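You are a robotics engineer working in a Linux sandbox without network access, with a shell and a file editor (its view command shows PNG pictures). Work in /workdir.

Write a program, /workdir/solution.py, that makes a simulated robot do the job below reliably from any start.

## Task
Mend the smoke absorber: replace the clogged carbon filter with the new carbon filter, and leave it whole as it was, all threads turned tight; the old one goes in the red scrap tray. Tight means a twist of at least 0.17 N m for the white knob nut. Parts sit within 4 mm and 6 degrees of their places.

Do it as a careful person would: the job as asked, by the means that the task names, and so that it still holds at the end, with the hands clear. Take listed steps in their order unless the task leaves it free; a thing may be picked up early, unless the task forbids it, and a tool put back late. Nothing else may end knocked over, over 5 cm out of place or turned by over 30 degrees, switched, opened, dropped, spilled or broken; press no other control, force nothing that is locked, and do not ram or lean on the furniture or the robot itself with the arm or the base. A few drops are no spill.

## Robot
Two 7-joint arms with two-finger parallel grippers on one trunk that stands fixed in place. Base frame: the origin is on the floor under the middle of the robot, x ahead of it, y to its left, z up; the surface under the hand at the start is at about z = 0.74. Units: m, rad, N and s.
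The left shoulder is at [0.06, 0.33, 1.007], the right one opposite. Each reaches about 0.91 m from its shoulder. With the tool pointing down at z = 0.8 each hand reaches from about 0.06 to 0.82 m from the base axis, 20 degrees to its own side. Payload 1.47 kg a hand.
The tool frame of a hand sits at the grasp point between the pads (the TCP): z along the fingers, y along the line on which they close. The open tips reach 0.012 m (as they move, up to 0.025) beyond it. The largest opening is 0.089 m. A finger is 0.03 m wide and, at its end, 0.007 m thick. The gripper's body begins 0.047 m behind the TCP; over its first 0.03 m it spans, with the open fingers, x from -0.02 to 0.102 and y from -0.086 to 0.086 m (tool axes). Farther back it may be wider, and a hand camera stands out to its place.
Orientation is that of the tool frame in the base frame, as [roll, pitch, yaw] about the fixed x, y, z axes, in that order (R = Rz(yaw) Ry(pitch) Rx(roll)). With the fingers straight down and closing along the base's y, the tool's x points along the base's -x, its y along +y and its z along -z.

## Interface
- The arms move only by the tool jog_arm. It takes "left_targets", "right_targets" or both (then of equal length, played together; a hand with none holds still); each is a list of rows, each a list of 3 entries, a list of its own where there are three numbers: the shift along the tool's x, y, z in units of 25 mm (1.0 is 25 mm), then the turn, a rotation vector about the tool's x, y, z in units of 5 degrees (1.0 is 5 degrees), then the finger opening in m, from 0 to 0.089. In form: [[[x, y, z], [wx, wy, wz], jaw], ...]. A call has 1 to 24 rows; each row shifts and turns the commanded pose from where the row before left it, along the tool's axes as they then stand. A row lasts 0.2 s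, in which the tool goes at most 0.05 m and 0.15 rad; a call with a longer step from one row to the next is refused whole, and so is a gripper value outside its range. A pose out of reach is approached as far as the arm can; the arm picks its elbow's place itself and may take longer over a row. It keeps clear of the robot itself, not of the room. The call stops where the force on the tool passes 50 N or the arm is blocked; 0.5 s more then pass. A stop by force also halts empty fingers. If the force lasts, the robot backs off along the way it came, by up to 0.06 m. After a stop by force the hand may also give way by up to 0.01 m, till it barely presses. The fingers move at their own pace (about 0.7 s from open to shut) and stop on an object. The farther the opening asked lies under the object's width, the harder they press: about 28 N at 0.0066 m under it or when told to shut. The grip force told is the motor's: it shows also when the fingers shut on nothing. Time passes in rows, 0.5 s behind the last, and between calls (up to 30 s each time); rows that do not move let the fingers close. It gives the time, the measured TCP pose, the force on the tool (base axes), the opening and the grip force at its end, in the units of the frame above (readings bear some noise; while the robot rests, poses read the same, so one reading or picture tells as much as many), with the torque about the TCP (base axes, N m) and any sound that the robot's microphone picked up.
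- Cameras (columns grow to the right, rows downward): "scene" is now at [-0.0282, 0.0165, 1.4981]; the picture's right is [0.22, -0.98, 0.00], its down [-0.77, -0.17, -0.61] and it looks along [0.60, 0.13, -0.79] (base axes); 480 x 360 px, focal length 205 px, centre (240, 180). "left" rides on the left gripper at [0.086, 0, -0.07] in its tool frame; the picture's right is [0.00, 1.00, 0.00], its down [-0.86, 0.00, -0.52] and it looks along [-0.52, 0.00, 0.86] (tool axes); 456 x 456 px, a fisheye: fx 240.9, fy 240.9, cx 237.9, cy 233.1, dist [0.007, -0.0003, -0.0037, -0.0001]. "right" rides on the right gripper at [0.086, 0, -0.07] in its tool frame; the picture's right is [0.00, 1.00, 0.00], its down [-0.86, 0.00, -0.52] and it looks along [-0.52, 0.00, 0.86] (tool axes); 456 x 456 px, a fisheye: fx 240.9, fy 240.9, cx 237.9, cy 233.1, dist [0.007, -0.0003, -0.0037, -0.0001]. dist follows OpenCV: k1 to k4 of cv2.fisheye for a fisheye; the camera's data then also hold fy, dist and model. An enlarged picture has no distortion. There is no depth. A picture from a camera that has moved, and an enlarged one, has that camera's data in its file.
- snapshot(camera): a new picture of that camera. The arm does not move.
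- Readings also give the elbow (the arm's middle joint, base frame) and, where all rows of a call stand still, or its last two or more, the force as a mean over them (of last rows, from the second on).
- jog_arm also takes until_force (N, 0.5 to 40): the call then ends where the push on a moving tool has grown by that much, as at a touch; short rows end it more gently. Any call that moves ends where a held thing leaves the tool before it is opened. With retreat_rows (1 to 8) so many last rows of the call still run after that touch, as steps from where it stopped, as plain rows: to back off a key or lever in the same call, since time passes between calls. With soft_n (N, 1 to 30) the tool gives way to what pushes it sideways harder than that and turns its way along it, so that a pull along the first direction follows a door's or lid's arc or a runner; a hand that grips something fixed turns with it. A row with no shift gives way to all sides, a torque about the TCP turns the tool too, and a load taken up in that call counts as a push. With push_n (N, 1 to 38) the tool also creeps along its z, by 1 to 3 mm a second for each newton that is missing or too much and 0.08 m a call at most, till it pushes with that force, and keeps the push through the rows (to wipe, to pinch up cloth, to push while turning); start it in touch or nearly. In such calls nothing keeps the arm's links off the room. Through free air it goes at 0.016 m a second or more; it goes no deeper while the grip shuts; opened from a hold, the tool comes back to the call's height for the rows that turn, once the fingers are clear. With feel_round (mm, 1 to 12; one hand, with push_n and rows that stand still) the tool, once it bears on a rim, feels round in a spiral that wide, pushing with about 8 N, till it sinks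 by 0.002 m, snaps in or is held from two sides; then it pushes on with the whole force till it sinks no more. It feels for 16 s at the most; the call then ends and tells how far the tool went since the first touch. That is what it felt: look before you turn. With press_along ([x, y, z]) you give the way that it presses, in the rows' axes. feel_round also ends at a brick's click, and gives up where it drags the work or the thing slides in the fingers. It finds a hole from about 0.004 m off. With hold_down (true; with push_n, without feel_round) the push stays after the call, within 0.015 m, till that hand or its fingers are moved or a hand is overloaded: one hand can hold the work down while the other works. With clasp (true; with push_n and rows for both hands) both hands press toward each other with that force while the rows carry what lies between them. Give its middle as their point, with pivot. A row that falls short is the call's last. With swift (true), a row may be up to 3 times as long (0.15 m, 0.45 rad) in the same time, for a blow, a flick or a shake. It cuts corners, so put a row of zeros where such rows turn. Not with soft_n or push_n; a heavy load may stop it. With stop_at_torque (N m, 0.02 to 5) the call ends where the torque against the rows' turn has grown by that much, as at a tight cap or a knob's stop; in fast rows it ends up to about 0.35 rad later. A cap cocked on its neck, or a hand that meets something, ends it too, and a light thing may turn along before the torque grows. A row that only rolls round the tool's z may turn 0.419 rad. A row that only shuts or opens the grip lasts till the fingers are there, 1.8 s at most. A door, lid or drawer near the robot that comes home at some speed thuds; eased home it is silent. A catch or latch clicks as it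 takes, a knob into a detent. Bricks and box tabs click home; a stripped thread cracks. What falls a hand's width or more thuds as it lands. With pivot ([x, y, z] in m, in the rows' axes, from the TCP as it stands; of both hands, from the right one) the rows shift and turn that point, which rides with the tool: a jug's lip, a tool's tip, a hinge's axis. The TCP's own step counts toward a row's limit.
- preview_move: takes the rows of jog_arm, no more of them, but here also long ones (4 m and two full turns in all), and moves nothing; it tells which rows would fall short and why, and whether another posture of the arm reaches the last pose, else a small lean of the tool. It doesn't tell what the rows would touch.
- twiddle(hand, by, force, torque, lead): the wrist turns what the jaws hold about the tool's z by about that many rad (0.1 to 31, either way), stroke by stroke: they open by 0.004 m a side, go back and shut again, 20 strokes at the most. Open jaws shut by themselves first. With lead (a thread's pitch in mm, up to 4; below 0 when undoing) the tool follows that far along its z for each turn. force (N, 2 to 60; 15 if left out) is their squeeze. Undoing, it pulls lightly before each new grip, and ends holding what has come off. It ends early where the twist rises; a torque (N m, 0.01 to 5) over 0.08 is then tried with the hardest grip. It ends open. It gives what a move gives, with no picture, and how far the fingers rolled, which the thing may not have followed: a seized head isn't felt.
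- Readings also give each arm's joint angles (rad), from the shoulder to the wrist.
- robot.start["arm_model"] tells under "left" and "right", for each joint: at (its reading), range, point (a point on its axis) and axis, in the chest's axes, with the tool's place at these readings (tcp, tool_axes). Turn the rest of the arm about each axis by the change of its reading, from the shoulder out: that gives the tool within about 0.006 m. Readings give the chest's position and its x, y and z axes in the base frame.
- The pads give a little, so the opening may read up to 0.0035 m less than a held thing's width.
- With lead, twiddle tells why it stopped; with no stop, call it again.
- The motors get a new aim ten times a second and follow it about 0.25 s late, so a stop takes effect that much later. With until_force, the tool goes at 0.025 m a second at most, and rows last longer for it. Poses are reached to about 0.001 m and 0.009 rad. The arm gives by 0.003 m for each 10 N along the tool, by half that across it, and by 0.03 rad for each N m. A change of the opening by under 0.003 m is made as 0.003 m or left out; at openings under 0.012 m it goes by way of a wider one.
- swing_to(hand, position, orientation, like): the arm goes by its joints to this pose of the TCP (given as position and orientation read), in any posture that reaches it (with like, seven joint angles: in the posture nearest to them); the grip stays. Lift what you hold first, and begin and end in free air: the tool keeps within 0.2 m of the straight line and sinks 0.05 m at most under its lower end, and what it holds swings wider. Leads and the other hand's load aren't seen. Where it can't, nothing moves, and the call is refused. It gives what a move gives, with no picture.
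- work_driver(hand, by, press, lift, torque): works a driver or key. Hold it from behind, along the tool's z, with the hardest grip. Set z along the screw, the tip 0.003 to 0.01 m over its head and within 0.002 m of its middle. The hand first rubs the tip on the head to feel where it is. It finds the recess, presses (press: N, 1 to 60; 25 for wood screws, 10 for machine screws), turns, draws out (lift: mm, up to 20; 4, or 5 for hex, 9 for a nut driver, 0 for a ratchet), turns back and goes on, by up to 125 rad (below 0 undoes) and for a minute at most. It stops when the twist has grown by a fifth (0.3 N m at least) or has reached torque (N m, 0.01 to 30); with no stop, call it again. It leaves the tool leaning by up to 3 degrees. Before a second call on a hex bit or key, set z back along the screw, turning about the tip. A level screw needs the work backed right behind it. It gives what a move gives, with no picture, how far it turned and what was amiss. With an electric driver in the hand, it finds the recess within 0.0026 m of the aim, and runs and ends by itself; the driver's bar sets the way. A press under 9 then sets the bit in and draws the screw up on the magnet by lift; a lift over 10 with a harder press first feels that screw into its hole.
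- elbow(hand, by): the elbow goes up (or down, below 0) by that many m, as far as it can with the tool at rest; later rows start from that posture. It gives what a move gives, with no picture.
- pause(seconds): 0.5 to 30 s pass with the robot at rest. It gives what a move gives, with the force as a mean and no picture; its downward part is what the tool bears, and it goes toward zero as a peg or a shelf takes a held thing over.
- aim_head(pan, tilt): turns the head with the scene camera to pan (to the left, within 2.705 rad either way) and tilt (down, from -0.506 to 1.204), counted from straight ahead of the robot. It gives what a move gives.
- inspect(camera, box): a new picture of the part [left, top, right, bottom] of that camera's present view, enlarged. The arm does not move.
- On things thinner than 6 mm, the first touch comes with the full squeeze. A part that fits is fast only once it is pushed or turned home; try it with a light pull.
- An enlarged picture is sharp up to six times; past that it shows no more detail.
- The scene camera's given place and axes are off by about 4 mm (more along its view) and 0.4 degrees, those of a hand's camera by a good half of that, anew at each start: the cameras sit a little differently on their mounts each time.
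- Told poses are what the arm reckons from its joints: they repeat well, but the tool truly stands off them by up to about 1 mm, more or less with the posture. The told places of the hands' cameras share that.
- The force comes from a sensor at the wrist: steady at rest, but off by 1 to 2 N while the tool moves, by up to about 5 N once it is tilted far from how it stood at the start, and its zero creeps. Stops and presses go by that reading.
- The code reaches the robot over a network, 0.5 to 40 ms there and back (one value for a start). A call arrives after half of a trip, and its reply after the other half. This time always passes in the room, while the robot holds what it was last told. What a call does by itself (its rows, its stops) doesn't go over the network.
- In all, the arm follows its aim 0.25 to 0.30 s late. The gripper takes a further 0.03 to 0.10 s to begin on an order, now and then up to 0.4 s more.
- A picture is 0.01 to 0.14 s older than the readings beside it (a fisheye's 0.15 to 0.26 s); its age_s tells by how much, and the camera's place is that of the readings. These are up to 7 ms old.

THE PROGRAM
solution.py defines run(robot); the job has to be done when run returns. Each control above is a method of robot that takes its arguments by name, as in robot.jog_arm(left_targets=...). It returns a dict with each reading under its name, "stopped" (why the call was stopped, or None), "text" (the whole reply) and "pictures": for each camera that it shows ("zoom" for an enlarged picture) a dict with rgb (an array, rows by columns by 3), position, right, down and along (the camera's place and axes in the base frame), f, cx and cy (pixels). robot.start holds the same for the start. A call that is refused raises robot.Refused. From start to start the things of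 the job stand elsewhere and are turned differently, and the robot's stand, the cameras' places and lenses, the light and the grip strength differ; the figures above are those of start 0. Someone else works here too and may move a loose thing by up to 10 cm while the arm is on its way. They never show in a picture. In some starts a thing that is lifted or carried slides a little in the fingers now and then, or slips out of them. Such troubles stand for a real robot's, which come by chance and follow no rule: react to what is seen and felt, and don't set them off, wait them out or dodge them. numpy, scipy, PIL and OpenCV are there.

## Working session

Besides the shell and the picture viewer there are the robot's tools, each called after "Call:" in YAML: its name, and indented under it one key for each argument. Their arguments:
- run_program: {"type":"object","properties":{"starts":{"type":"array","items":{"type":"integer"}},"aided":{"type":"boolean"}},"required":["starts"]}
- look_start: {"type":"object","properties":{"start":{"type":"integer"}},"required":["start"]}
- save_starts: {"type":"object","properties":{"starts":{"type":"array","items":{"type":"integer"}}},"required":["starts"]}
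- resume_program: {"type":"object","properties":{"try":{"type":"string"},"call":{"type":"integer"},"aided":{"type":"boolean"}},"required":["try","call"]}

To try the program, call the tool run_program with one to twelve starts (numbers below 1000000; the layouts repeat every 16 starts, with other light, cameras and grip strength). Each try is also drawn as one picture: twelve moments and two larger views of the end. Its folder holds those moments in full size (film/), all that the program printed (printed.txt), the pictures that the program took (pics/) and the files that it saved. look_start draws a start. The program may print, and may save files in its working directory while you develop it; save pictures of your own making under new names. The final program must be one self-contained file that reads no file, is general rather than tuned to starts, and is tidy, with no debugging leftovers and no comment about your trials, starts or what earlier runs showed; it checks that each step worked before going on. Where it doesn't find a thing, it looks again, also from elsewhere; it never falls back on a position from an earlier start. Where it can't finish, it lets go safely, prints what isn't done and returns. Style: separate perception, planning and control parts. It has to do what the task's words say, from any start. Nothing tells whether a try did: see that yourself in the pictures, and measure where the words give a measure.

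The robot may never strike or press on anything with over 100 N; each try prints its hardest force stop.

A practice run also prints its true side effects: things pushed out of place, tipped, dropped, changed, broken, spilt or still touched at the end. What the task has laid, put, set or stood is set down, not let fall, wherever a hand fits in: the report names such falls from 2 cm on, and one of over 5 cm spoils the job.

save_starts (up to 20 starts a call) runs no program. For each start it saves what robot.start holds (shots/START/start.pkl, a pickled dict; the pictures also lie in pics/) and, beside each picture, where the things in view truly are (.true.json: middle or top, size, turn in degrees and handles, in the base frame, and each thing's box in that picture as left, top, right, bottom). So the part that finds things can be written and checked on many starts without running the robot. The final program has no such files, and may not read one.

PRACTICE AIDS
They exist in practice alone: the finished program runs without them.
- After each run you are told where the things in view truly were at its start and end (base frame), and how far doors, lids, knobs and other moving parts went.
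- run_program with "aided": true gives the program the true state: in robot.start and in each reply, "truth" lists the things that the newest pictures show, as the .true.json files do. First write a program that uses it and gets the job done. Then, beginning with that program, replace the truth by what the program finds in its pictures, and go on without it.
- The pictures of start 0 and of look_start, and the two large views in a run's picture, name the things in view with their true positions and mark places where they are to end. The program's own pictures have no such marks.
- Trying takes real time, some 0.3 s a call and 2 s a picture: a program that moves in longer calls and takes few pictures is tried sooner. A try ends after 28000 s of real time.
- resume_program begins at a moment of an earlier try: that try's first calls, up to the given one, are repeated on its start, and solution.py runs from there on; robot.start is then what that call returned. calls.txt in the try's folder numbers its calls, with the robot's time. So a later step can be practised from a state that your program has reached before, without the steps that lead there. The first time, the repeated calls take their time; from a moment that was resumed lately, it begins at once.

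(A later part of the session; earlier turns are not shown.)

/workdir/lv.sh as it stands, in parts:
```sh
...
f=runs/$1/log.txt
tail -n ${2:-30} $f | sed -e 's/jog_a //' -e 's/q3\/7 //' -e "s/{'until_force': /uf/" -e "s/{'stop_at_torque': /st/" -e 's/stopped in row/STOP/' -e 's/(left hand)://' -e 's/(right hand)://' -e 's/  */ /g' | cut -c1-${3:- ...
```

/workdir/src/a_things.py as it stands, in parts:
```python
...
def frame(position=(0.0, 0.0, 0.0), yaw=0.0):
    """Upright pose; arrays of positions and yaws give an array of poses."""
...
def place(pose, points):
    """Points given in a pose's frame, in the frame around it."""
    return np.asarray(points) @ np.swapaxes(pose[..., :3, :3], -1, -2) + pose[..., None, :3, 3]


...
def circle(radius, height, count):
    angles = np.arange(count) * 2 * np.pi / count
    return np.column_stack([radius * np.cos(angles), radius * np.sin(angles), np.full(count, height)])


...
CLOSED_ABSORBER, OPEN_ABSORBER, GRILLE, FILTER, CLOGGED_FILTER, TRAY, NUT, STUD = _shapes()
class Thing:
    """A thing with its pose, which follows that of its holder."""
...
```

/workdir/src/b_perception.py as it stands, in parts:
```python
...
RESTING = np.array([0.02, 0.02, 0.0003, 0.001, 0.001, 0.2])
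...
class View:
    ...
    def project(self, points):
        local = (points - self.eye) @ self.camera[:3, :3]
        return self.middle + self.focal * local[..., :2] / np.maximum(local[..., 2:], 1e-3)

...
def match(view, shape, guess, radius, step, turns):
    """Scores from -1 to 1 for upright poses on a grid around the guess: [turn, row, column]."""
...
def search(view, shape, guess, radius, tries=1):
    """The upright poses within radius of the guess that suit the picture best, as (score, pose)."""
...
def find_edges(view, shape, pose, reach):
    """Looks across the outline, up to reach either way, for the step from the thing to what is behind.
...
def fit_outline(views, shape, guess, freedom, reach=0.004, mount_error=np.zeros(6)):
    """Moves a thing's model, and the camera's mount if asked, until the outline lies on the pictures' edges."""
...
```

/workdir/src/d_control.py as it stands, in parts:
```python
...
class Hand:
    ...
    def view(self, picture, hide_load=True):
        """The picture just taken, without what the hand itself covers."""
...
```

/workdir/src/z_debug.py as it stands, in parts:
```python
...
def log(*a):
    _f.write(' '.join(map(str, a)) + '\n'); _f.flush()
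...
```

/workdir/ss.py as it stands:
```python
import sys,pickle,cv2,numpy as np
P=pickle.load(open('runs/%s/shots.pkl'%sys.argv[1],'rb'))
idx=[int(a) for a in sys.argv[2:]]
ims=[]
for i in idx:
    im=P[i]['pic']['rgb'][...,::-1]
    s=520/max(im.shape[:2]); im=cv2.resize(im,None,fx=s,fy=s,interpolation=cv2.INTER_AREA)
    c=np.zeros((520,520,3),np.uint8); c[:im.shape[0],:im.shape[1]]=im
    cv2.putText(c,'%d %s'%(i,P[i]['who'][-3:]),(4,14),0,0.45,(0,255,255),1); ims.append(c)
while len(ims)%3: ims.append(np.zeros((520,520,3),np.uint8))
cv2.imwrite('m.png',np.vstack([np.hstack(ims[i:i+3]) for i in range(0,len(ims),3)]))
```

```bash
cd /workdir && for i in 0 1 2 3; do echo == $i; grep -E "TROUBLE|EVENT|END" runs/012_start$i/log.txt | cut -c1-200; done; grep -nE "^[A-Z_]" runs/012_start0/log.txt | cut -c1-150 | head -80
```

```text
== 0
TROUBLE in locate the second nut is not at its place
TROUBLE in lift the second nut is caught
EVENT smoke absorber moved [644. 166. 783.] -> [649. 169. 794.] tilt 8
EVENT absorber grille moved [644. 166. 822.] -> [645. 165. 833.] tilt 8
EVENT clogged carbon filter moved [644. 166. 793.] -> [648. 168. 804.] tilt 8
EVENT smoke absorber moved [649. 169. 794.] -> [708. 219. 795.] tilt 9
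EVENT absorber grille moved [645. 165. 833.] -> [704. 214. 834.] tilt 9
EVENT clogged carbon filter moved [648. 168. 804.] -> [706. 216. 804.] tilt 9
EVENT smoke absorber moved [709. 219. 796.] -> [694. 217. 797.] tilt 9
EVENT absorber grille moved [704. 216. 835.] -> [688. 214. 836.] tilt 9
EVENT clogged carbon filter moved [707. 218. 805.] -> [691. 215. 807.] tilt 9
EVENT smoke absorber moved [693. 216. 797.] -> [765. 205. 792.] tilt 7
EVENT absorber grille moved [687. 213. 836.] -> [759. 202. 831.] tilt 7
EVENT clogged carbon filter moved [690. 214. 807.] -> [762. 204. 802.] tilt 7
TROUBLE in deliver the second nut does not come down at its place
TROUBLE in deliver the second nut does not come down at its place
EVENT smoke absorber moved [762. 207. 799.] -> [754. 208. 798.] tilt 13
EVENT absorber grille moved [753. 202. 837.] -> [746. 203. 836.] tilt 13
EVENT clogged carbon filter moved [758. 206. 809.] -> [751. 206. 807.] tilt 13
EVENT smoke absorber moved [755. 206. 799.] -> [765. 213. 783.] tilt 0
EVENT absorber grille moved [747. 201. 837.] -> [765. 213. 822.] tilt 0
EVENT clogged carbon filter moved [752. 205. 808.] -> [766. 214. 792.] tilt 0
TROUBLE in line_up the second nut slipped out of the fingers
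TROUBLE in _pick there is no way to move the second nut
TROUBLE in _pick there is no way to move the second nut
TROUBLE in _pick there is no way to move the second nut
END real 322
== 1
TROUBLE in locate the smoke absorber is not at its place
TROUBLE in start_thread jog_arm was refused: row 3 steps farther than a row can; nothing moved
EVENT smoke absorber moved [623.  35. 783.] -> [622.  41. 783.] tilt 0
EVENT new carbon filter moved [623.  34. 792.] -> [623.  41. 792.] tilt 0
EVENT absorber grille moved [623.  35. 822.] -> [622.  42. 822.] tilt 0
END real 1239
== 2
TROUBLE in bring_within_reach the smoke absorber is not at its place
END real 1099
== 3
TROUBLE in locate the smoke absorber is not at its place
TROUBLE in locate the smoke absorber is not at its place
EVENT new carbon filter moved [454. -64. 754.] -> [433. -15. 754.] tilt 0
TROUBLE in _pick the fingers missed the new filter
TROUBLE in locate the new filter is not at its place
END real 1111
1:GET_READY
6:SURVEY
14:BRING_WITHIN_REACH
21:SIGHT left smoke absorber True  err[ 0.33 -0.13] dz0.0 yaw0 tilt0 mytilt0
27:SIGHT left smoke absorber True  err[0.27 0.82] dz0.0 yaw0 tilt0 mytilt0
34:SIGHT left smoke absorber True  err[-0.61  0.4 ] dz0.0 yaw0 tilt0 mytilt0
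36:MOVE smoke absorber
37:TAKE_OFF first nut
38:UNSCREW first nut
39:REACH_FOR first nut
40:LOCATE left first nut
47:SIGHT left smoke absorber True  err[-0.13  0.52] dz0.0 yaw0 tilt0 mytilt0
52:SIGHT left first nut True  err[0.65 0.  ] dz0.5 yaw0 tilt0 mytilt0
54:REACH left first nut
89:LIFT left
91:DELIVER left
92:LINE_UP left
94:CHECK_HOLD left
98:HOLD err[ 0.1  -0.33] dz0.2 yaw63 tilt1
99:LOWER left
104:LOCATE left first nut
110:SIGHT left first nut True  err[ 0.08 -0.2 ] dz0.0 yaw63 tilt0 mytilt0
111:TAKE_OFF second nut
112:UNSCREW second nut
113:REACH_FOR second nut
114:LOCATE left second nut
120:SIGHT left smoke absorber True  err[ 1.36 -0.36] dz0.0 yaw0 tilt0 mytilt0
127:SIGHT left second nut False  err[ 0.33 -0.78] dz0.5 yaw0 tilt0 mytilt0
128:TROUBLE in locate the second nut is not at its place
129:_FIND_NEAR second nut
145:SIGHT left second nut False fallen err[15.33 -2.45] dz25.0 yaw0 tilt0 mytilt0
153:SIGHT left second nut False fallen err[ 1.16 -0.78] dz0.5 yaw0 tilt0 mytilt0
161:SIGHT left second nut False fallen err[ 131.16 -124.95] dz75.0 yaw0 tilt0 mytilt0
176:SIGHT left second nut False fallen err[-113.01   20.89] dz0.5 yaw0 tilt0 mytilt0
184:SIGHT left second nut True fallen err[ 0.68 -1.37] dz-1.5 yaw0 tilt0 mytilt1
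185:TAKE_OFF second nut
186:MOVE second nut
187:_PICK second nut
188:LOCATE left second nut
198:SIGHT left second nut True fallen err[-0.26 -1.06] dz-1.0 yaw0 tilt0 mytilt1
199:REACH left second nut
205:LIFT left
207:TROUBLE in lift the second nut is caught
208:LIFT left
209:EVENT smoke absorber moved [644. 166. 783.] -> [649. 169. 794.] tilt 8
210:EVENT absorber grille moved [644. 166. 822.] -> [645. 165. 833.] tilt 8
211:EVENT clogged carbon filter moved [644. 166. 793.] -> [648. 168. 804.] tilt 8
213:DELIVER left
214:LINE_UP left
215:EVENT smoke absorber moved [649. 169. 794.] -> [708. 219. 795.] tilt 9
216:EVENT absorber grille moved [645. 165. 833.] -> [704. 214. 834.] tilt 9
217:EVENT clogged carbon filter moved [648. 168. 804.] -> [706. 216. 804.] tilt 9
219:CHECK_HOLD left
223:HOLD err[-0.98 -1.02] dz-3.8 yaw2 tilt9
224:LOWER left
228:LIFT left
229:LINE_UP left
230:EVENT smoke absorber moved [709. 219. 796.] -> [694. 217. 797.] tilt 9
231:EVENT absorber grille moved [704. 216. 835.] -> [688. 214. 836.] tilt 9
232:EVENT clogged carbon filter moved [707. 218. 805.] -> [691. 215. 807.] tilt 9
234:CHECK_HOLD left
238:HOLD err[-0.9  -1.43] dz-3.7 yaw6 tilt9
239:LOWER left
243:LIFT left
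244:LINE_UP left
245:EVENT smoke absorber moved [693. 216. 797.] -> [765. 205. 792.] tilt 7
246:EVENT absorber grille moved [687. 213. 836.] -> [759. 202. 831.] tilt 7
247:EVENT clogged carbon filter moved [690. 214. 807.] -> [762. 204. 802.] tilt 7
249:CHECK_HOLD left
253:HOLD err[ 5.56 -3.75] dz-5.4 yaw13 tilt8
254:LOWER left
258:LIFT left
260:TROUBLE in deliver the second nut does not come down at its place
261:LIFT left
262:DELIVER left
263:LINE_UP left
265:CHECK_HOLD left
269:HOLD err[ 4.17 -3.7 ] dz-5.4 yaw13 tilt8
270:LOWER left
274:LIFT left
```

View /workdir/runs/012_start0/film.png

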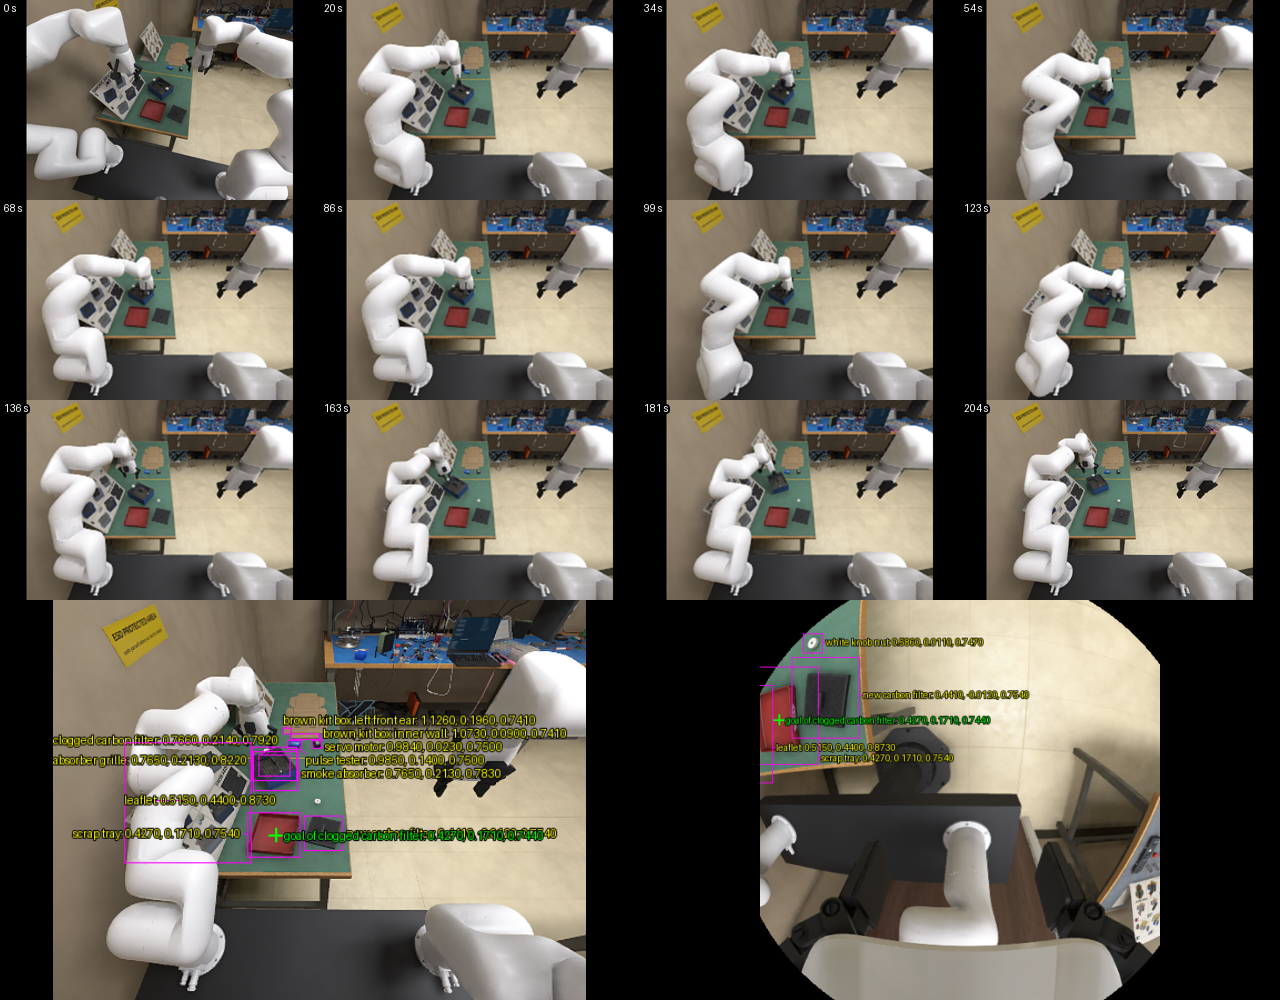

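```bash
cd /workdir && for i in 0 1 2 3; do echo == $i; grep -B6 -E "SIGHT.*False" runs/012_start$i/log.txt | grep -E "picture|search|fit|SIGHT|best" | cut -c1-170 | head -24; done; grep -B12 "TROUBLE in start_thread" runs/012_start1/log.txt | cut -c1-220
```

```text
== 0
  picture 9 left
    search NUT r0.02 [0.54 0.54 0.45] d[-25.    20.83]
    fit NUT sup0.07 n3 d[ 0.83 -0.39  0.  ][ 0. -0.  0.] 
    fit NUT sup0.10 n4 d[0.71 0.41 0.  ][ 0.  0. -0.] 
    fit NUT sup0.06 n3 d[-0.73  0.02  0.  ][ 0. -0.  0.] 
SIGHT left second nut False  err[ 0.33 -0.78] dz0.5 yaw0 tilt0 mytilt0
  picture 11 left
    search NUT r0.006250000000000001 [0.35] d[10.  12.5]
    search NUT r0.006250000000000001 [0.36] d[ 6.67 10.83]
    search NUT r0.006250000000000001 [0.36] d[16.67  0.83]
    search NUT r0.006250000000000001 [0.5] d[-17.5   18.33]
    best NUT False sup/n [0.15 7.  ] d[0. 0. 0.][0. 0. 0.]
SIGHT left second nut False fallen err[15.33 -2.45] dz25.0 yaw0 tilt0 mytilt0
  picture 12 left
    search NUT r0.006250000000000001 [0.34] d[5.83 4.17]
    search NUT r0.006250000000000001 [0.33] d[3.33 3.33]
    search NUT r0.006250000000000001 [0.47] d[-20.    21.67]
    search NUT r0.006250000000000001 [0.55] d[-21.67  19.17]
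    best NUT False sup/n [0.19 9.  ] d[0. 0. 0.][0. 0. 0.]
SIGHT left second nut False fallen err[ 1.16 -0.78] dz0.5 yaw0 tilt0 mytilt0
  picture 13 left
    search NUT r0.006250000000000001 [0.51] d[-0.83  0.83]
    search NUT r0.006250000000000001 [0.56] d[-5.   2.5]
    search NUT r0.006250000000000001 [0.63] d[-6.67  3.33]
== 1
  picture 8 left
    search CLOSED_ABSORBER r0.07 [0.78 0.2  0.2 ] d[-4.16  2.08]
    fit CLOSED_ABSORBER sup0.49 n56 d[ 2.02  0.82 -0.11][-0.    0.    0.16] 
SIGHT left smoke absorber False  err[-2.85 -0.25] dz0.0 yaw-0 tilt0 mytilt0
== 2
SIGHT right smoke absorber True  err[-0.21  0.7 ] dz0.0 yaw-0 tilt0 mytilt0
  picture 2 right
    search CLOSED_ABSORBER r0.07 [0.78 0.32 0.32] d[0.   2.08]
    fit CLOSED_ABSORBER sup0.47 n54 d[-0.63 -0.68 -0.1 ][-0.   -0.   -0.06] 
SIGHT right smoke absorber False  err[-0.21  0.7 ] dz0.0 yaw-0 tilt0 mytilt0
== 3
  picture 17 right
    search OPEN_ABSORBER r0.07 [0.76 0.12 0.12] d[0. 0.]
    fit OPEN_ABSORBER sup0.50 n57 d[-1.02 -1.15 -0.05][ 0.   -0.   -0.27] 
SIGHT right smoke absorber False  err[0.43 0.36] dz0.0 yaw-1 tilt0 mytilt0
  picture 20 right
    search OPEN_ABSORBER r0.07 [0.74 0.12 0.12] d[-2.08  0.  ]
    fit OPEN_ABSORBER sup0.50 n57 d[ 0.23 -0.92 -0.04][ 0.   -0.   -0.23] 
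SIGHT right smoke absorber False  err[-0.01  0.07] dz0.0 yaw-1 tilt0 mytilt0
  picture 31 right
    search FILTER r0.07 [0.92 0.47 0.25] d[-25.14  51.85]
    fit FILTER sup0.49 n20 d[-0.19  0.21 -0.03][-0.    0.    0.53] 
SIGHT right new filter False  err[-21.49  50.08] dz0.0 yaw-1 tilt0 mytilt0
  313 495.8 jog_a l n6 p[562.7  -7.6 868.9] q3/7 [ 0.97 -2.08] w0.364 F[0.3 0.  0. ] T-0.01 gap24.0 HELD err[-2.57 -0.2 ] dz6.2 yaw45 tilt1  
  314 496.5 jog_a l n1 p[562.9  -7.4 869. ] q3/7 [ 0.97 -2.08] w0.364 F[0.6 0.  0. ] T0.0 gap24.0 HELD err[-1.77 -0.4 ] dz6.1 yaw45 tilt1  
  picture 44 left
    search CLOSED_ABSORBER r0.07 [0.91 0.24 0.24] d[0. 0.]
    fit CLOSED_ABSORBER sup0.95 n39 d[-0.04  0.2  -0.07][0.   0.   0.02] 
SIGHT left smoke absorber True  err[-0.91 -1.8 ] dz0.0 yaw-0 tilt0 mytilt0
  316 497.6 jog_a l n1 p[562.9  -7.4 869. ] q3/7 [ 0.97 -2.08] w0.364 F[ 0.4  0.1 -0.1] T0.0 gap24.0 HELD err[-1.77 -0.4 ] dz6.1 yaw45 tilt1  
CHECK_HOLD left
  317 498.3 jog_a l n1 p[562.9  -7.4 869. ] q3/7 [ 0.97 -2.08] w0.364 F[0.6 0.1 0. ] T0.0 gap24.0 HELD err[-1.77 -0.4 ] dz6.1 yaw45 tilt1  
  picture 45 left
    best NUT True sup/n [ 0.81 29.  ] d[3.03 0.06 1.93][-0.   -3.34 -0.  ]
HOLD err[-4.34 -0.69] dz4.1 yaw45 tilt1
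TROUBLE in start_thread jog_arm was refused: row 3 steps farther than a row can; nothing moved
```

```bash
cd /workdir && python ss.py 012_start0 9 12 && cp m.png v.png && python ss.py 012_start1 8 45 && cp m.png v2.png && python ss.py 012_start3 17 31 && python - <<'E'
import cv2,numpy as np
a,b,c=[cv2.imread(f)[:,:1040] for f in ('v.png','v2.png','m.png')]
cv2.imwrite('m.png',np.vstack([np.hstack([a,b[:,:520]]),np.hstack([b[:,520:],c])]))
E
cat dbg.py | head -40
```

```text
import pickle,glob,time
exec(open('src/a_things.py').read()+open('src/b_perception.py').read())
np.set_printoptions(precision=2,suppress=True,linewidth=190)
def tp(t):
    c=np.array(t['centre']);c[2]=t['foot_top_z'][0];return frame(c,np.radians(t['yaw']))
def draw(v,sh,pose,k=1.5,reach=0.002,gain=10):
    im=cv2.resize(v.rgb.astype(np.uint8)[:,:,::-1],None,fx=k,fy=k,interpolation=cv2.INTER_CUBIC).copy()
    m=cv2.resize(v.seen,im.shape[1::-1])<0.5; im[m]=(im[m]*0.6+np.array([0,0,60])).astype(np.uint8)
    P,N,F,C=find_edges(v,sh,pose,reach); U=v.project(place(pose,P))
    for u,f,c in zip(U,F,C):
        a=tuple(((u+.5)*k).astype(int)); b=tuple(((u+.5+(f-u)*gain)*k).astype(int))
        if c: cv2.line(im,a,b,(0,255,255),1)
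        cv2.circle(im,a,1,(0,0,255) if c else (255,0,255),-1)
    return im
def mont(ims,cols,out='v.png'):
    h=max(i.shape[0] for i in ims);w=max(i.shape[1] for i in ims)
    M=np.zeros(((len(ims)+cols-1)//cols*h,cols*w,3),np.uint8)
    for i,im in enumerate(ims): M[i//cols*h:i//cols*h+im.shape[0],i%cols*w:i%cols*w+im.shape[1]]=im
    cv2.imwrite(out,M)
```

View /workdir/m.png

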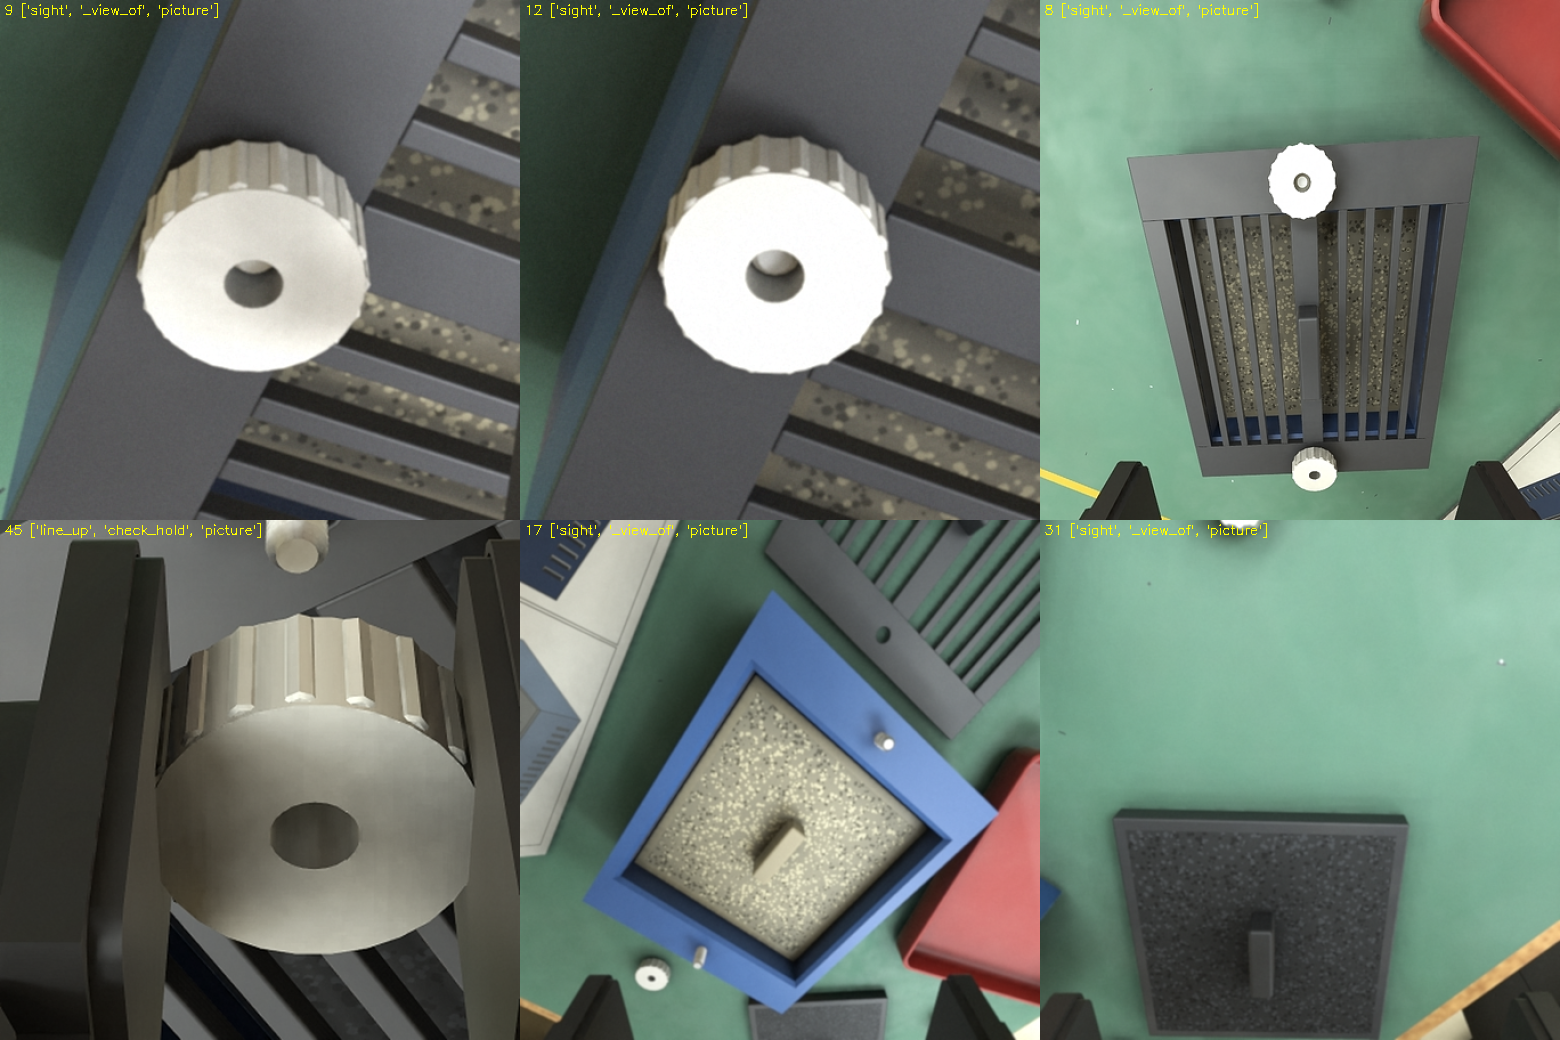

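```bash
cd /workdir && cat held.py; python held.py 012 | cut -c1-200 | head -60; grep -n -B14 "^  313 495" runs/012_start1/log.txt | grep -E "jog|swing" | cut -c1-190; python - <<'E'
import pickle
P=pickle.load(open('/workdir/runs/012_start1/shots.pkl','rb'))
print(len(P),P[8].keys(),P[8]['pic']['rgb'].shape); print(P[8]['truth'][:2])
E
ls runs
```

```text
import re,sys,glob
import numpy as np
for d in sorted(glob.glob('runs/%s*'%sys.argv[1])):
    prev=None; name=''
    for l in open(d+'/log.txt'):
        if l.startswith(('MOVE','UNSCREW','SCREW_ON')): name=l.strip()
        m=re.search(r'HELD err\[\s*(\S+)\s+(\S+)\s*\] dz(\S+) yaw(\S+) tilt(\S+)',l)
        if not m:
            if l.startswith(('PICK','UNSCREW')): prev=None
            continue
        v=np.array([float(x) for x in m.groups()])
        if prev is not None and (abs(v-prev)[:3].max()>2 or abs(v-prev)[4]>2):
            print(d[5:],name,l.split()[0],l.split()[1],prev,'->',v)
        prev=v
012_start0 MOVE second nut 103 158.6 [-0.81 -0.73 -1.2   1.    0.  ] -> [-0.73  0.05 -3.8   1.    8.  ]
012_start0 MOVE second nut 116 171.8 [-1.31 -1.63 -4.3  11.    9.  ] -> [ 3.49 -2.99 -8.   13.    7.  ]
012_start0 MOVE second nut 119 173.4 [ 3.46 -2.4  -8.1  13.    8.  ] -> [ 5.51 -3.65 -5.3  13.    8.  ]
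012_start0 MOVE second nut 134 184.9 [ 4.71 -3.41 -5.3  14.    9.  ] -> [ 4.93 -2.82 -6.5  14.   12.  ]
012_start0 MOVE second nut 152 197.8 [ 3.29 -2.73 -7.9  13.   13.  ] -> [ 25.58   8.42 -34.    19.     0.  ]
012_start1 MOVE clogged filter 209 344.9 [-1.25  0.76  0.2   0.    0.  ] -> [-11.51   0.35   1.1    1.     0.  ]
012_start1 MOVE new filter 228 381.6 [-11.91   0.62   0.9    0.     0.  ] -> [-0.45 -0.2   0.1  -0.    0.  ]
012_start1 MOVE new filter 229 384.1 [-0.45 -0.2   0.1  -0.    0.  ] -> [-0.48 -0.23 -6.4   0.    0.  ]
012_start1 MOVE new filter 235 387.9 [ 0.04 -0.72 -6.6  -0.    0.  ] -> [-0.44 -0.8  -0.4  -0.    1.  ]
012_start1 SCREW_ON first nut 279 456.7 [-0.5   0.56  0.3   0.    0.  ] -> [-0.48 -0.4  -0.2  44.    3.  ]
012_start1 SCREW_ON first nut 302 481.4 [-1.99 -1.    2.2  44.    3.  ] -> [-0.5   1.85  4.5  45.    1.  ]
012_start1 SCREW_ON first nut 320 503.8 [-1.77 -0.4   6.1  45.    1.  ] -> [ 4.02 -2.07  3.2  45.    2.  ]
012_start1 SCREW_ON first nut 321 508.4 [ 4.02 -2.07  3.2  45.    2.  ] -> [-2.09  3.3   3.5  45.    3.  ]
012_start1 SCREW_ON first nut 338 535.5 [-1.39  1.81  2.9  45.    2.  ] -> [-0.13 -0.26 -0.   45.    2.  ]
012_start1 SCREW_ON second nut 416 681.2 [-1.66 -0.77 -0.7  34.    2.  ] -> [ 0.75 -0.48 -1.1  34.    2.  ]
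012_start1 SCREW_ON second nut 423 706.7 [ 0.77  0.04  1.1  37.    0.  ] -> [-1.34e+00 -1.00e-02  3.20e+00  4.70e+01  0.00e+00]
012_start1 MOVE smoke absorber 483 828.5 [-1.34 -0.05  3.2  47.    0.  ] -> [-1.8 -1.2 -0.5  0.   0. ]
012_start2 MOVE clogged filter 206 341.5 [-0.56  0.15  0.1  -0.    0.  ] -> [-0.24 -2.   -0.7   0.    0.  ]
012_start2 MOVE new filter 223 375.4 [-0.24 -1.65 -0.1   0.    0.  ] -> [-0.23  1.36  0.3   0.    0.  ]
012_start3 UNSCREW second nut 131 228.4 [ 0.11 -1.36  0.1   1.    0.  ] -> [0.42 1.1  0.8  1.   1.  ]
012_start3 MOVE grille 150 256.9 [ 1.96  0.18 -0.5   0.    0.  ] -> [-8.09 -0.21 -1.3   1.    1.  ]
012_start3 MOVE clogged filter 209 346.5 [-7.54  0.13 -0.5   1.    0.  ] -> [ 0.35 -0.19  0.3  -0.    0.  ]
012_start3 SCREW_ON first nut 302 486.8 [0.63 0.01 0.1  0.   0.  ] -> [ 0.27 -0.02 -0.4  10.    3.  ]
517-  303 482.1 jog_a l n1 p[565.4  -5.3 869. ] q3/7 [0.1  2.37] w0.297 F[ 0.2 -0.2 -0.2] T0.01 gap24.0 HELD err[-0.4   1.47] dz4.0 yaw45 tilt1  
521-  305 483.0 jog_a l n1 p[564.4  -5.1 869.2] q3/7 [0.09 2.38] w0.296 F[ 0.4 -0.2 -0.3] T0.01 gap24.0 HELD err[-0.38  1.97] dz3.9 yaw45 tilt2  
522-  306 483.7 jog_a l n1 p[564.8  -6.  868.9] q3/7 [0.1  2.37] w0.295 F[0.2 0.  0. ] T0.01 gap24.0 HELD err[-0.62  0.87] dz4.2 yaw45 tilt2  
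523-  307 485.9 jog_a l n9{'until_force': 3.0} p[565.3  -6.7 849.3] q3/7 [0.09 2.37] w0.292 F[ 0.3 -0.3  0.6] T0.01 gap24.0 HELD err[-0.12  1.57] dz4.8 yaw45 tilt2 stopped in row 8 (left han
524-  308 486.6 jog_a l n1 p[565.3  -6.7 849.3] q3/7 [0.09 2.37] w0.292 F[ 0.4 -0.2  0.3] T0.01 gap24.0 HELD err[-0.12  1.57] dz4.8 yaw45 tilt2  
525-  309 490.0 jog_a l n14{'stop_at_torque': 0.2} p[564.   -6.7 847.6] q3/7 [ 1.03 -2.64] w0.366 F[ 0.3 -0.3 -0.1] T0.01 gap24.0 HELD err[-1.4   1.04] dz6.5 yaw45 tilt1  
526-  310 491.1 jog_a l n3 p[563.9  -7.1 851. ] q3/7 [ 1.03 -2.64] w0.366 F[0.3 0.1 0. ] T0.01 gap24.0 HELD err[-1.33  0.4 ] dz6.1 yaw45 tilt1  
527-  311 492.1 jog_a l n1 p[563.9  -7.  850.8] q3/7 [ 1.03 -2.65] w0.366 F[ 0.2 -0.1 -0.1] T0.0 gap24.0 HELD err[-1.32  0.31] dz6.3 yaw45 tilt1  
529-  312 494.0 jog_a l n7{'until_force': 7.0} p[564.   -6.8 869.4] q3/7 [ 1.04 -2.66] w0.365 F[0.3 0.  0. ] T0.01 gap24.0 HELD err[-1.42  1.11] dz5.7 yaw45 tilt1  
531:  313 495.8 jog_a l n6 p[562.7  -7.6 868.9] q3/7 [ 0.97 -2.08] w0.364 F[0.3 0.  0. ] T-0.01 gap24.0 HELD err[-2.57 -0.2 ] dz6.2 yaw45 tilt1  
62 dict_keys(['n', 'camera', 'pic', 'truth', 'who', 'things', 'tool', 'mount', 'gap', 'hold', 'load']) (456, 456, 3)
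[{'name': 'smoke absorber', 'centre': [0.625, 0.034, 0.783], 'size': [0.174, 0.142, 0.085], 'yaw': 35.0, 'tilt': 0, 'foot_top_z': [0.74, 0.825]}, {'name': 'new carbon filter', 'centre': [0.446, -0.105, 0.754], 'size': [0.12, 0.12, 0.029], 'yaw': 12.0, 'tilt': 0, 'foot_top_z': [0.74, 0.769]}]
002_start8
003_start12
004_start12
005_start12
006_start12
007_start16
007_start17
007_start19
007_start24
008_start16
009_start18
009_start20
009_start21
009_start22
009_start23
009_start25
009_start26
009_start27
009_start28
009_start29
009_start30
009_start31
010_start0
010_start1
010_start2
010_start3
011_start1
012_start0
012_start1
012_start2
012_start3
```

```bash
cd /workdir && sed -n '455,532p' runs/012_start1/log.txt | sed -e 's/jog_a //' -e 's/q3\/7 //' -e "s/{'until_force': /uf/" -e "s/{'stop_at_torque': /st/" -e 's/stopped in row/STOP/' -e 's/(left hand)://' -e 's/(right hand)://' -e 's/  */ /g' | cut -c1-190
```

```text
START_THREAD first nut
_PICK first nut
LOCATE left first nut
 268 435.0 l n1 p[ 340.1 329.5 1100. ] [ 0. -0.] w0.415 F[ 0.2 -0.2 0. ] T0.01 gap49.9 
 269 436.6 swing r n0 dq0.08 p[ 532. -191.5 1058.3] [-0.06 -0.01] w0.338 F[ 0.2 0. -0.2] T0.01 gap89.0 
 270 438.0 swing r n0 dq0.01 p[ 340. -330.7 1099.9] [-0. -0.01] w0.351 F[0. 0. 0.1] T0.01 gap89.0 
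 271 441.6 swing l n0 dq0.08 p[543. 132.2 940.2] [0.08 2.51] w0.371 F[ 0.3 -0.2 0.6] T-0.01 gap49.9 
 272 442.5 swing l n0 dq0.01 p[542.6 132. 874.9] [0.01 2.5 ] w0.360 F[ 0.3 -0.1 0. ] T0.01 gap49.9 
 273 443.3 l n1 p[542.8 132.1 875.3] [0.01 2.5 ] w0.360 F[ 0.2 -0.1 0.1] T0.01 gap49.9 
 picture 37 left
 search NUT r0.02 [0.74 0.74 0.74] d[0. 0.]
 fit NUT sup0.96 n46 d[-0.02 0.1 0. ][ 0. -0. -0.] 
SIGHT left first nut True err[-0.06 -0.64] dz0.0 yaw44 tilt0 mytilt0
REACH left first nut
 275 444.3 l n1 p[542.8 132.1 875.3] [0.01 2.5 ] w0.360 F[ 0.4 -0.1 0.1] T0.01 gap35.8 
 276 445.1 l n1 p[543.1 132.1 869.9] [0.01 2.5 ] w0.359 F[ 0.4 -0.1 0. ] T0.01 gap35.8 
 277 450.4 l n24uf3.0} p[542.9 132.5 767.4] [-0. 2.5] w0.340 F[0.2 0. 0.3] T0.0 gap35.8 
 278 451.4 l n1 p[542.7 132.5 767.3] [-0. 2.5] w0.340 F[ 0.3 -0.1 0.1] T0.01 gap24.3 
LIFT left
 279 456.7 l n24uf7.0} p[543.4 132.4 867.7] [-0.01 2.5 ] w0.358 F[ 0.3 0.1 -0.1] T0.0 gap24.3 HELD err[-0.48 -0.4 ] dz-0.2 yaw44 tilt3 
LINE_UP left
 280 459.0 l n8 p[564.6 -8.3 867.9] [0.1 2.29] w0.298 F[ 0.2 -0.4 0. ] T0.0 gap24.3 HELD err[-0.68 -0.65] dz-0.4 yaw44 tilt3 
 281 459.7 l n1 p[564.2 -8.4 867.6] [0.1 2.29] w0.299 F[ 0.3 0.1 -0.1] T0.0 gap24.3 HELD err[-0.28 -0.55] dz-0.1 yaw44 tilt3 
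 picture 38 left
 search CLOSED_ABSORBER r0.07 [0.87 0.24 0.24] d[0. 0.]
 fit CLOSED_ABSORBER sup1.00 n59 d[0.75 0.71 0.1 ][ 0. -0. 0.36] 
SIGHT left smoke absorber True err[-0.72 -1.97] dz0.0 yaw-0 tilt0 mytilt0
 283 460.7 l n1 p[564.2 -7.2 867.6] [0.1 2.29] w0.299 F[ 0.3 -0.1 0.1] T0.0 gap24.3 HELD err[-0.28 -0.73] dz-0.1 yaw45 tilt3 
CHECK_HOLD left
 284 461.5 l n1 p[564.2 -7.2 867.6] [0.1 2.29] w0.299 F[ 0.3 -0.2 0. ] T0.0 gap24.3 HELD err[-0.28 -0.73] dz-0.1 yaw45 tilt3 
 picture 39 left
 best NUT True sup/n [ 0.95 35. ] d[ 1.86 -0.19 -1.58][ 0.01 -1.17 0. ]
HOLD err[-0.26 1. ] dz1.5 yaw45 tilt3
 286 462.5 l n2 p[564. -7.5 867.1] [0.02 2.67] w0.292 F[ 0.4 -0.2 -0.2] T0.01 gap24.3 HELD err[-1.72 1.15] dz1.0 yaw45 tilt3 
MEASURE_STUD left
 287 463.4 l n1 p[564.2 -7.3 867.4] [0.02 2.67] w0.292 F[ 0.3 0. -0.2] T0.0 gap24.3 HELD err[-0.94 0.97] dz1.7 yaw44 tilt3 
 picture 40 left
 fit STUD sup0.60 n12 d[-1.33 0.25 -0. ][ 0. 0. -0.] 
LOWER left
 289 464.2 l n1 p[562.7 -6.8 867.3] [0.02 2.68] w0.289 F[ 0.2 -0.1 -0.2] T0.0 gap24.3 HELD err[-1.13 0.95] dz1.8 yaw44 tilt3 
 290 466.0 l n8uf3.0} p[563.1 -6.9 851.8] [0.02 2.68] w0.287 F[0.2 0. 0.6] T0.01 gap24.3 HELD err[-1.51 1.06] dz1.3 yaw44 tilt3 STOP 6 the force on the tool changed by as much as was asked; 
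 291 467.3 l n1 p[563.1 -6.9 851.8] [0.02 2.68] w0.287 F[ 0.4 -0.1 0.2] T0.01 gap24.3 HELD err[-1.51 1.06] dz1.3 yaw44 tilt3 
 292 470.6 l n14st0.2} p[562.8 -7.6 851.4] [ 0.97 -2.33] w0.366 F[0.5 0.5 2.6] T0.0 gap24.3 HELD err[-2.04 0.05] dz1.7 yaw44 tilt3 
 293 472.0 l n3 p[561.8 -7.6 855. ] [ 0.98 -2.33] w0.366 F[0.6 0.4 0. ] T0.0 gap24.3 HELD err[-1.98 0.09] dz2.1 yaw44 tilt3 
 294 472.9 l n1 p[561.8 -7.6 855. ] [ 0.98 -2.33] w0.366 F[ 0.1 -0.1 -0.2] T0.0 gap24.3 HELD err[-1.98 0.1 ] dz2.1 yaw44 tilt3 
LIFT left
 295 474.7 l n6uf7.0} p[562. -7.2 868.9] [ 0.99 -2.34] w0.366 F[ 0.3 0.1 -0.2] T0.0 gap24.3 HELD err[-2.23 -0.32] dz2.2 yaw44 tilt3 
LINE_UP left
 296 475.8 l n3 p[562.5 -6.9 868.7] [ 0.94 -2.09] w0.364 F[0.2 0. 0. ] T0.0 gap24.3 HELD err[-1.81 -0.99] dz2.4 yaw44 tilt3 
 297 476.6 l n1 p[562.8 -6.9 869. ] [ 0.94 -2.09] w0.364 F[0.2 0.1 0. ] T0.0 gap24.3 HELD err[-2.11 -0.99] dz2.1 yaw44 tilt3 
 picture 41 left
 search CLOSED_ABSORBER r0.07 [0.91 0.23 0.23] d[2.08 0. ]
 fit CLOSED_ABSORBER sup0.95 n39 d[-1.6 0.75 -0.07][0. 0. 0.14] 
SIGHT left smoke absorber True err[-1.06 -1.65] dz0.0 yaw-0 tilt0 mytilt0
 299 477.6 l n1 p[562.8 -8.1 869. ] [ 0.94 -2.08] w0.363 F[0.4 0.1 0. ] T0.0 gap24.3 HELD err[-2.09 -0.8 ] dz2.1 yaw44 tilt3 
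CHECK_HOLD left
 300 478.4 l n1 p[562.7 -7.9 868.9] [ 0.94 -2.08] w0.363 F[0.2 0. 0.2] T0.0 gap24.3 HELD err[-1.99 -1. ] dz2.2 yaw44 tilt3 
 picture 42 left
 best NUT True sup/n [ 0.81 29. ] d[ 0.93 -0.19 0.06][ 0.01 -0.84 0. ]
HOLD err[-2.83 -0.89] dz2.1 yaw44 tilt3
 302 481.4 l n12 p[565.5 -5.7 869.5] [0.1 2.37] w0.297 F[ 0. 0.2 -0.2] T0.01 gap24.0 HELD err[-0.5 1.85] dz4.5 yaw45 tilt1 
MEASURE_STUD left
 303 482.1 l n1 p[565.4 -5.3 869. ] [0.1 2.37] w0.297 F[ 0.2 -0.2 -0.2] T0.01 gap24.0 HELD err[-0.4 1.47] dz4.0 yaw45 tilt1 
 picture 43 left
 fit STUD sup0.32 n6 d[-0.97 1.39 -0. ][-0. -0. -0.] 
LOWER left
 305 483.0 l n1 p[564.4 -5.1 869.2] [0.09 2.38] w0.296 F[ 0.4 -0.2 -0.3] T0.01 gap24.0 HELD err[-0.38 1.97] dz3.9 yaw45 tilt2 
 306 483.7 l n1 p[564.8 -6. 868.9] [0.1 2.37] w0.295 F[0.2 0. 0. ] T0.01 gap24.0 HELD err[-0.62 0.87] dz4.2 yaw45 tilt2 
 307 485.9 l n9uf3.0} p[565.3 -6.7 849.3] [0.09 2.37] w0.292 F[ 0.3 -0.3 0.6] T0.01 gap24.0 HELD err[-0.12 1.57] dz4.8 yaw45 tilt2 STOP 8 the force on the tool changed by as much as was aske
 308 486.6 l n1 p[565.3 -6.7 849.3] [0.09 2.37] w0.292 F[ 0.4 -0.2 0.3] T0.01 gap24.0 HELD err[-0.12 1.57] dz4.8 yaw45 tilt2 
 309 490.0 l n14st0.2} p[564. -6.7 847.6] [ 1.03 -2.64] w0.366 F[ 0.3 -0.3 -0.1] T0.01 gap24.0 HELD err[-1.4 1.04] dz6.5 yaw45 tilt1 
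 310 491.1 l n3 p[563.9 -7.1 851. ] [ 1.03 -2.64] w0.366 F[0.3 0.1 0. ] T0.01 gap24.0 HELD err[-1.33 0.4 ] dz6.1 yaw45 tilt1 
 311 492.1 l n1 p[563.9 -7. 850.8] [ 1.03 -2.65] w0.366 F[ 0.2 -0.1 -0.1] T0.0 gap24.0 HELD err[-1.32 0.31] dz6.3 yaw45 tilt1 
LIFT left
 312 494.0 l n7uf7.0} p[564. -6.8 869.4] [ 1.04 -2.66] w0.365 F[0.3 0. 0. ] T0.01 gap24.0 HELD err[-1.42 1.11] dz5.7 yaw45 tilt1 
LINE_UP left
 313 495.8 l n6 p[562.7 -7.6 868.9] [ 0.97 -2.08] w0.364 F[0.3 0. 0. ] T-0.01 gap24.0 HELD err[-2.57 -0.2 ] dz6.2 yaw45 tilt1 
 314 496.5 l n1 p[562.9 -7.4 869. ] [ 0.97 -2.08] w0.364 F[0.6 0. 0. ] T0.0 gap24.0 HELD err[-1.77 -0.4 ] dz6.1 yaw45 tilt1 
```

```bash
cd /workdir && grep -h "feel_round" runs/012_*/log.txt | cut -c1-420; cat > ev.py <<'E'
"""Offline bench: replays the pictures of runs through the perception."""
import pickle,glob,re,sys,time
for f in 'a_things b_perception c_planning d_control'.split(): exec(open(f'/workdir/src/{f}.py').read())
np.set_printoptions(precision=2,suppress=True,linewidth=190)
TRUE = {'smoke absorber': 'smoke absorber', 'scrap tray': 'scrap tray', 'new filter': 'new carbon filter',
        'clogged filter': 'clogged carbon filter', 'grille': 'absorber grille', 'first nut': 'white knob nut', 'second nut': 'white knob nut'}
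SH={'scrap tray':TRAY,'new filter':FILTER,'clogged filter':CLOGGED_FILTER,'grille':GRILLE,'first nut':NUT,'second nut':NUT}
def true_of(s,name,near):
    c=[t for t in s['truth'] or [] if t['name']==TRUE[name] and 'centre' in t]
    return min(c,key=lambda t:np.linalg.norm(np.array(t['centre'])-near[:3,3])) if c else None
def tp(t):
    c=np.array(t['centre']);c[2]=t['foot_top_z'][0];return frame(c,np.radians(t['yaw']))
class FH(Hand):
    def __init__(self,s):
        self._p,self._g,self.mount,self.hold=s['tool'],s['gap'],s['mount'],s['hold']
        self.load=s['load'] and Thing(s['load'],SH.get(s['load'],CLOSED_ABSORBER),frame())
    pose=property(lambda self:self._p); gap=property(lambda self:self._g)
def shots(pattern):
    for d in sorted(glob.glob('/workdir/runs/'+pattern)):
        try: P=pickle.load(open(d+'/shots.pkl','rb'))
        except Exception: continue
        L=open(d+'/log.txt').read()
        for m in re.finditer(r'  picture (\d+) (left|right)\n((?:    .*\n)*)(.*)',L):
            s=P[int(m[1])]; s['id']=d.split('/')[-1]+':'+m[1]; s['log']=m[3]; s['after']=m[4]
            k=re.match(r'SIGHT \w+ (.*?) (True|False)( fallen)?',m[4])
            if k:
                s['kind']='fallen' if k[3] else 'sight'; s['name']=k[1]; s['ok']=k[2]=='True'
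                s['shape']=SH.get(k[1]) or globals()[re.search(r'(\w+_ABSORBER)',m[3])[1]]
            elif 'check_hold' in s['who']: s['kind']='held'; s['name']=s['load']; s['shape']=SH[s['load']]
            elif 'measure_stud' in s['who']: s['kind']='stud'; s['name']=s['load']; s['shape']=STUD
            else: s['kind']='other'
            yield s
def view_of(s): return FH(s).view(s['pic'],hide_load=s['kind']!='held')
def shname(sh): return [k for k,v in globals().items() if v is sh and k.isupper()][0]
def draw(v,sh,pose,k=1.15,reach=0.002,gain=5):
    im=cv2.resize(v.rgb.astype(np.uint8)[:,:,::-1],None,fx=k,fy=k,interpolation=cv2.INTER_CUBIC).copy()
    m=cv2.resize(v.seen,im.shape[1::-1])<0.5; im[m]=(im[m]*0.6+np.array([0,0,60])).astype(np.uint8)
    P,N,F,C=find_edges(v,sh,pose,reach); U=v.project(place(pose,P))
    for u,f,c in zip(U,F,C):
        a=tuple(((u+.5)*k).astype(int)); b=tuple(((u+.5+(f-u)*gain)*k).astype(int))
        if c: cv2.line(im,a,b,(0,255,255),1)
        cv2.circle(im,a,2,(0,0,255) if c else (255,0,255),-1)
    return im
def mont(ims,cols=3,out='/workdir/m.png'):
    h=max(i.shape[0] for i in ims);w=max(i.shape[1] for i in ims)
    M=np.zeros(((len(ims)+cols-1)//cols*h,cols*w,3),np.uint8)
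    for i,im in enumerate(ims): M[i//cols*h:i//cols*h+im.shape[0],i%cols*w:i%cols*w+im.shape[1]]=im
    cv2.imwrite(out,M)
E
cat > t2.py <<'E'
from ev import *
import ev, collections
S=[s for s in shots('012*') if s['kind']=='sight' and s['mount'] is not None and s['shape'] is not NUT]
for z in (0.0003,0.001,0.003):
    R=collections.defaultdict(list)
    for s in S:
        t=true_of(s,s['name'],s['things'][s['name']])
        if not t or t['tilt']>1: continue
        v=view_of(s); g=tp(t); g[2,3]=s['things'][s['name']][2,3]
        fr=RESTING.copy(); fr[2]=z
        f=fit_outline([v],s['shape'],g@frame((0.001,0.001,0)),fr,0.004)
        R[shname(s['shape']),bool(s['load'])].append([*(f.pose-g)[:3,3]*1e3,f.support])
    print(z)
    for k,r in sorted(R.items()):
        r=np.array(r); e=np.hypot(r[:,0],r[:,1]); print(' ',k,len(r),'rms %.2f max %.2f dz %.2f+-%.2f'%(np.sqrt((e**2).mean()),e.max(),r[:,2].mean(),r[:,2].std()),'sup',np.percentile(r[:,3],(0,10,50)))
E
time python t2.py
```

```text
  421 702.1 jog_a l n2{'push_n': 8.0, 'feel_round': 4.0} p[682.9  85.2 847.3] q3/7 [-0.4   2.53] w0.275 F[-4.7  8.   7.7] T-0.01 gap25.0 HELD err[0.75 0.02] dz1.1 yaw37 tilt0  ['the left tool went since the first touch: [-0.0016, 0.008, -0.0011]']
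0.0003
  ('CLOGGED_FILTER', False) 3 rms 1.14 max 1.57 dz -0.05+-0.01 sup [0.67 0.67 0.67]
  ('CLOSED_ABSORBER', False) 33 rms 1.04 max 2.11 dz 0.01+-0.07 sup [0.53 0.72 0.89]
  ('CLOSED_ABSORBER', True) 9 rms 1.52 max 2.13 dz 0.01+-0.06 sup [0.76 0.78 0.95]
  ('FILTER', False) 5 rms 2.03 max 3.96 dz -0.05+-0.01 sup [0.44 0.49 0.7 ]
  ('GRILLE', False) 6 rms 0.56 max 0.84 dz 0.07+-0.08 sup [0.84 0.89 0.97]
  ('OPEN_ABSORBER', False) 8 rms 0.87 max 1.87 dz -0.09+-0.09 sup [0.97 0.97 0.98]
  ('OPEN_ABSORBER', True) 6 rms 0.81 max 1.27 dz -0.01+-0.05 sup [1. 1. 1.]
  ('TRAY', True) 3 rms 1.58 max 1.83 dz -0.01+-0.00 sup [0.64 0.67 0.75]
0.001
  ('CLOGGED_FILTER', False) 3 rms 0.70 max 0.95 dz -1.07+-0.11 sup [1. 1. 1.]
  ('CLOSED_ABSORBER', False) 33 rms 1.06 max 2.04 dz 0.00+-0.29 sup [0.67 0.75 0.89]
  ('CLOSED_ABSORBER', True) 9 rms 1.58 max 2.18 dz 0.02+-0.32 sup [0.76 0.78 1.  ]
  ('FILTER', False) 5 rms 2.14 max 4.40 dz -1.00+-0.10 sup [0.98 0.99 1.  ]
  ('GRILLE', False) 6 rms 0.56 max 0.81 dz 0.29+-0.35 sup [0.9  0.93 1.  ]
  ('OPEN_ABSORBER', False) 8 rms 0.82 max 1.77 dz -0.19+-0.19 sup [0.97 0.97 0.98]
  ('OPEN_ABSORBER', True) 6 rms 0.79 max 1.24 dz -0.07+-0.22 sup [1. 1. 1.]
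  ('TRAY', True) 3 rms 1.43 max 1.68 dz -0.23+-0.08 sup [0.69 0.71 0.75]
0.003
  ('CLOGGED_FILTER', False) 3 rms 0.90 max 1.09 dz -1.77+-0.37 sup [1. 1. 1.]
  ('CLOSED_ABSORBER', False) 33 rms 1.06 max 2.02 dz -0.02+-0.35 sup [0.67 0.75 0.89]
  ('CLOSED_ABSORBER', True) 9 rms 1.60 max 2.18 dz -0.07+-0.38 sup [0.76 0.78 1.  ]
  ('FILTER', False) 5 rms 2.37 max 4.81 dz -1.70+-0.37 sup [1. 1. 1.]
  ('GRILLE', False) 6 rms 0.55 max 0.78 dz 0.37+-0.41 sup [0.91 0.94 1.  ]
  ('OPEN_ABSORBER', False) 8 rms 0.82 max 1.75 dz -0.22+-0.21 sup [0.97 0.97 0.98]
  ('OPEN_ABSORBER', True) 6 rms 0.78 max 1.23 dz -0.08+-0.27 sup [1. 1. 1.]
  ('TRAY', True) 3 rms 0.75 max 1.04 dz -2.78+-0.39 sup [0.9  0.92 1.  ]
real	0m6.804s
user	0m6.007s
sys	0m0.559s
```

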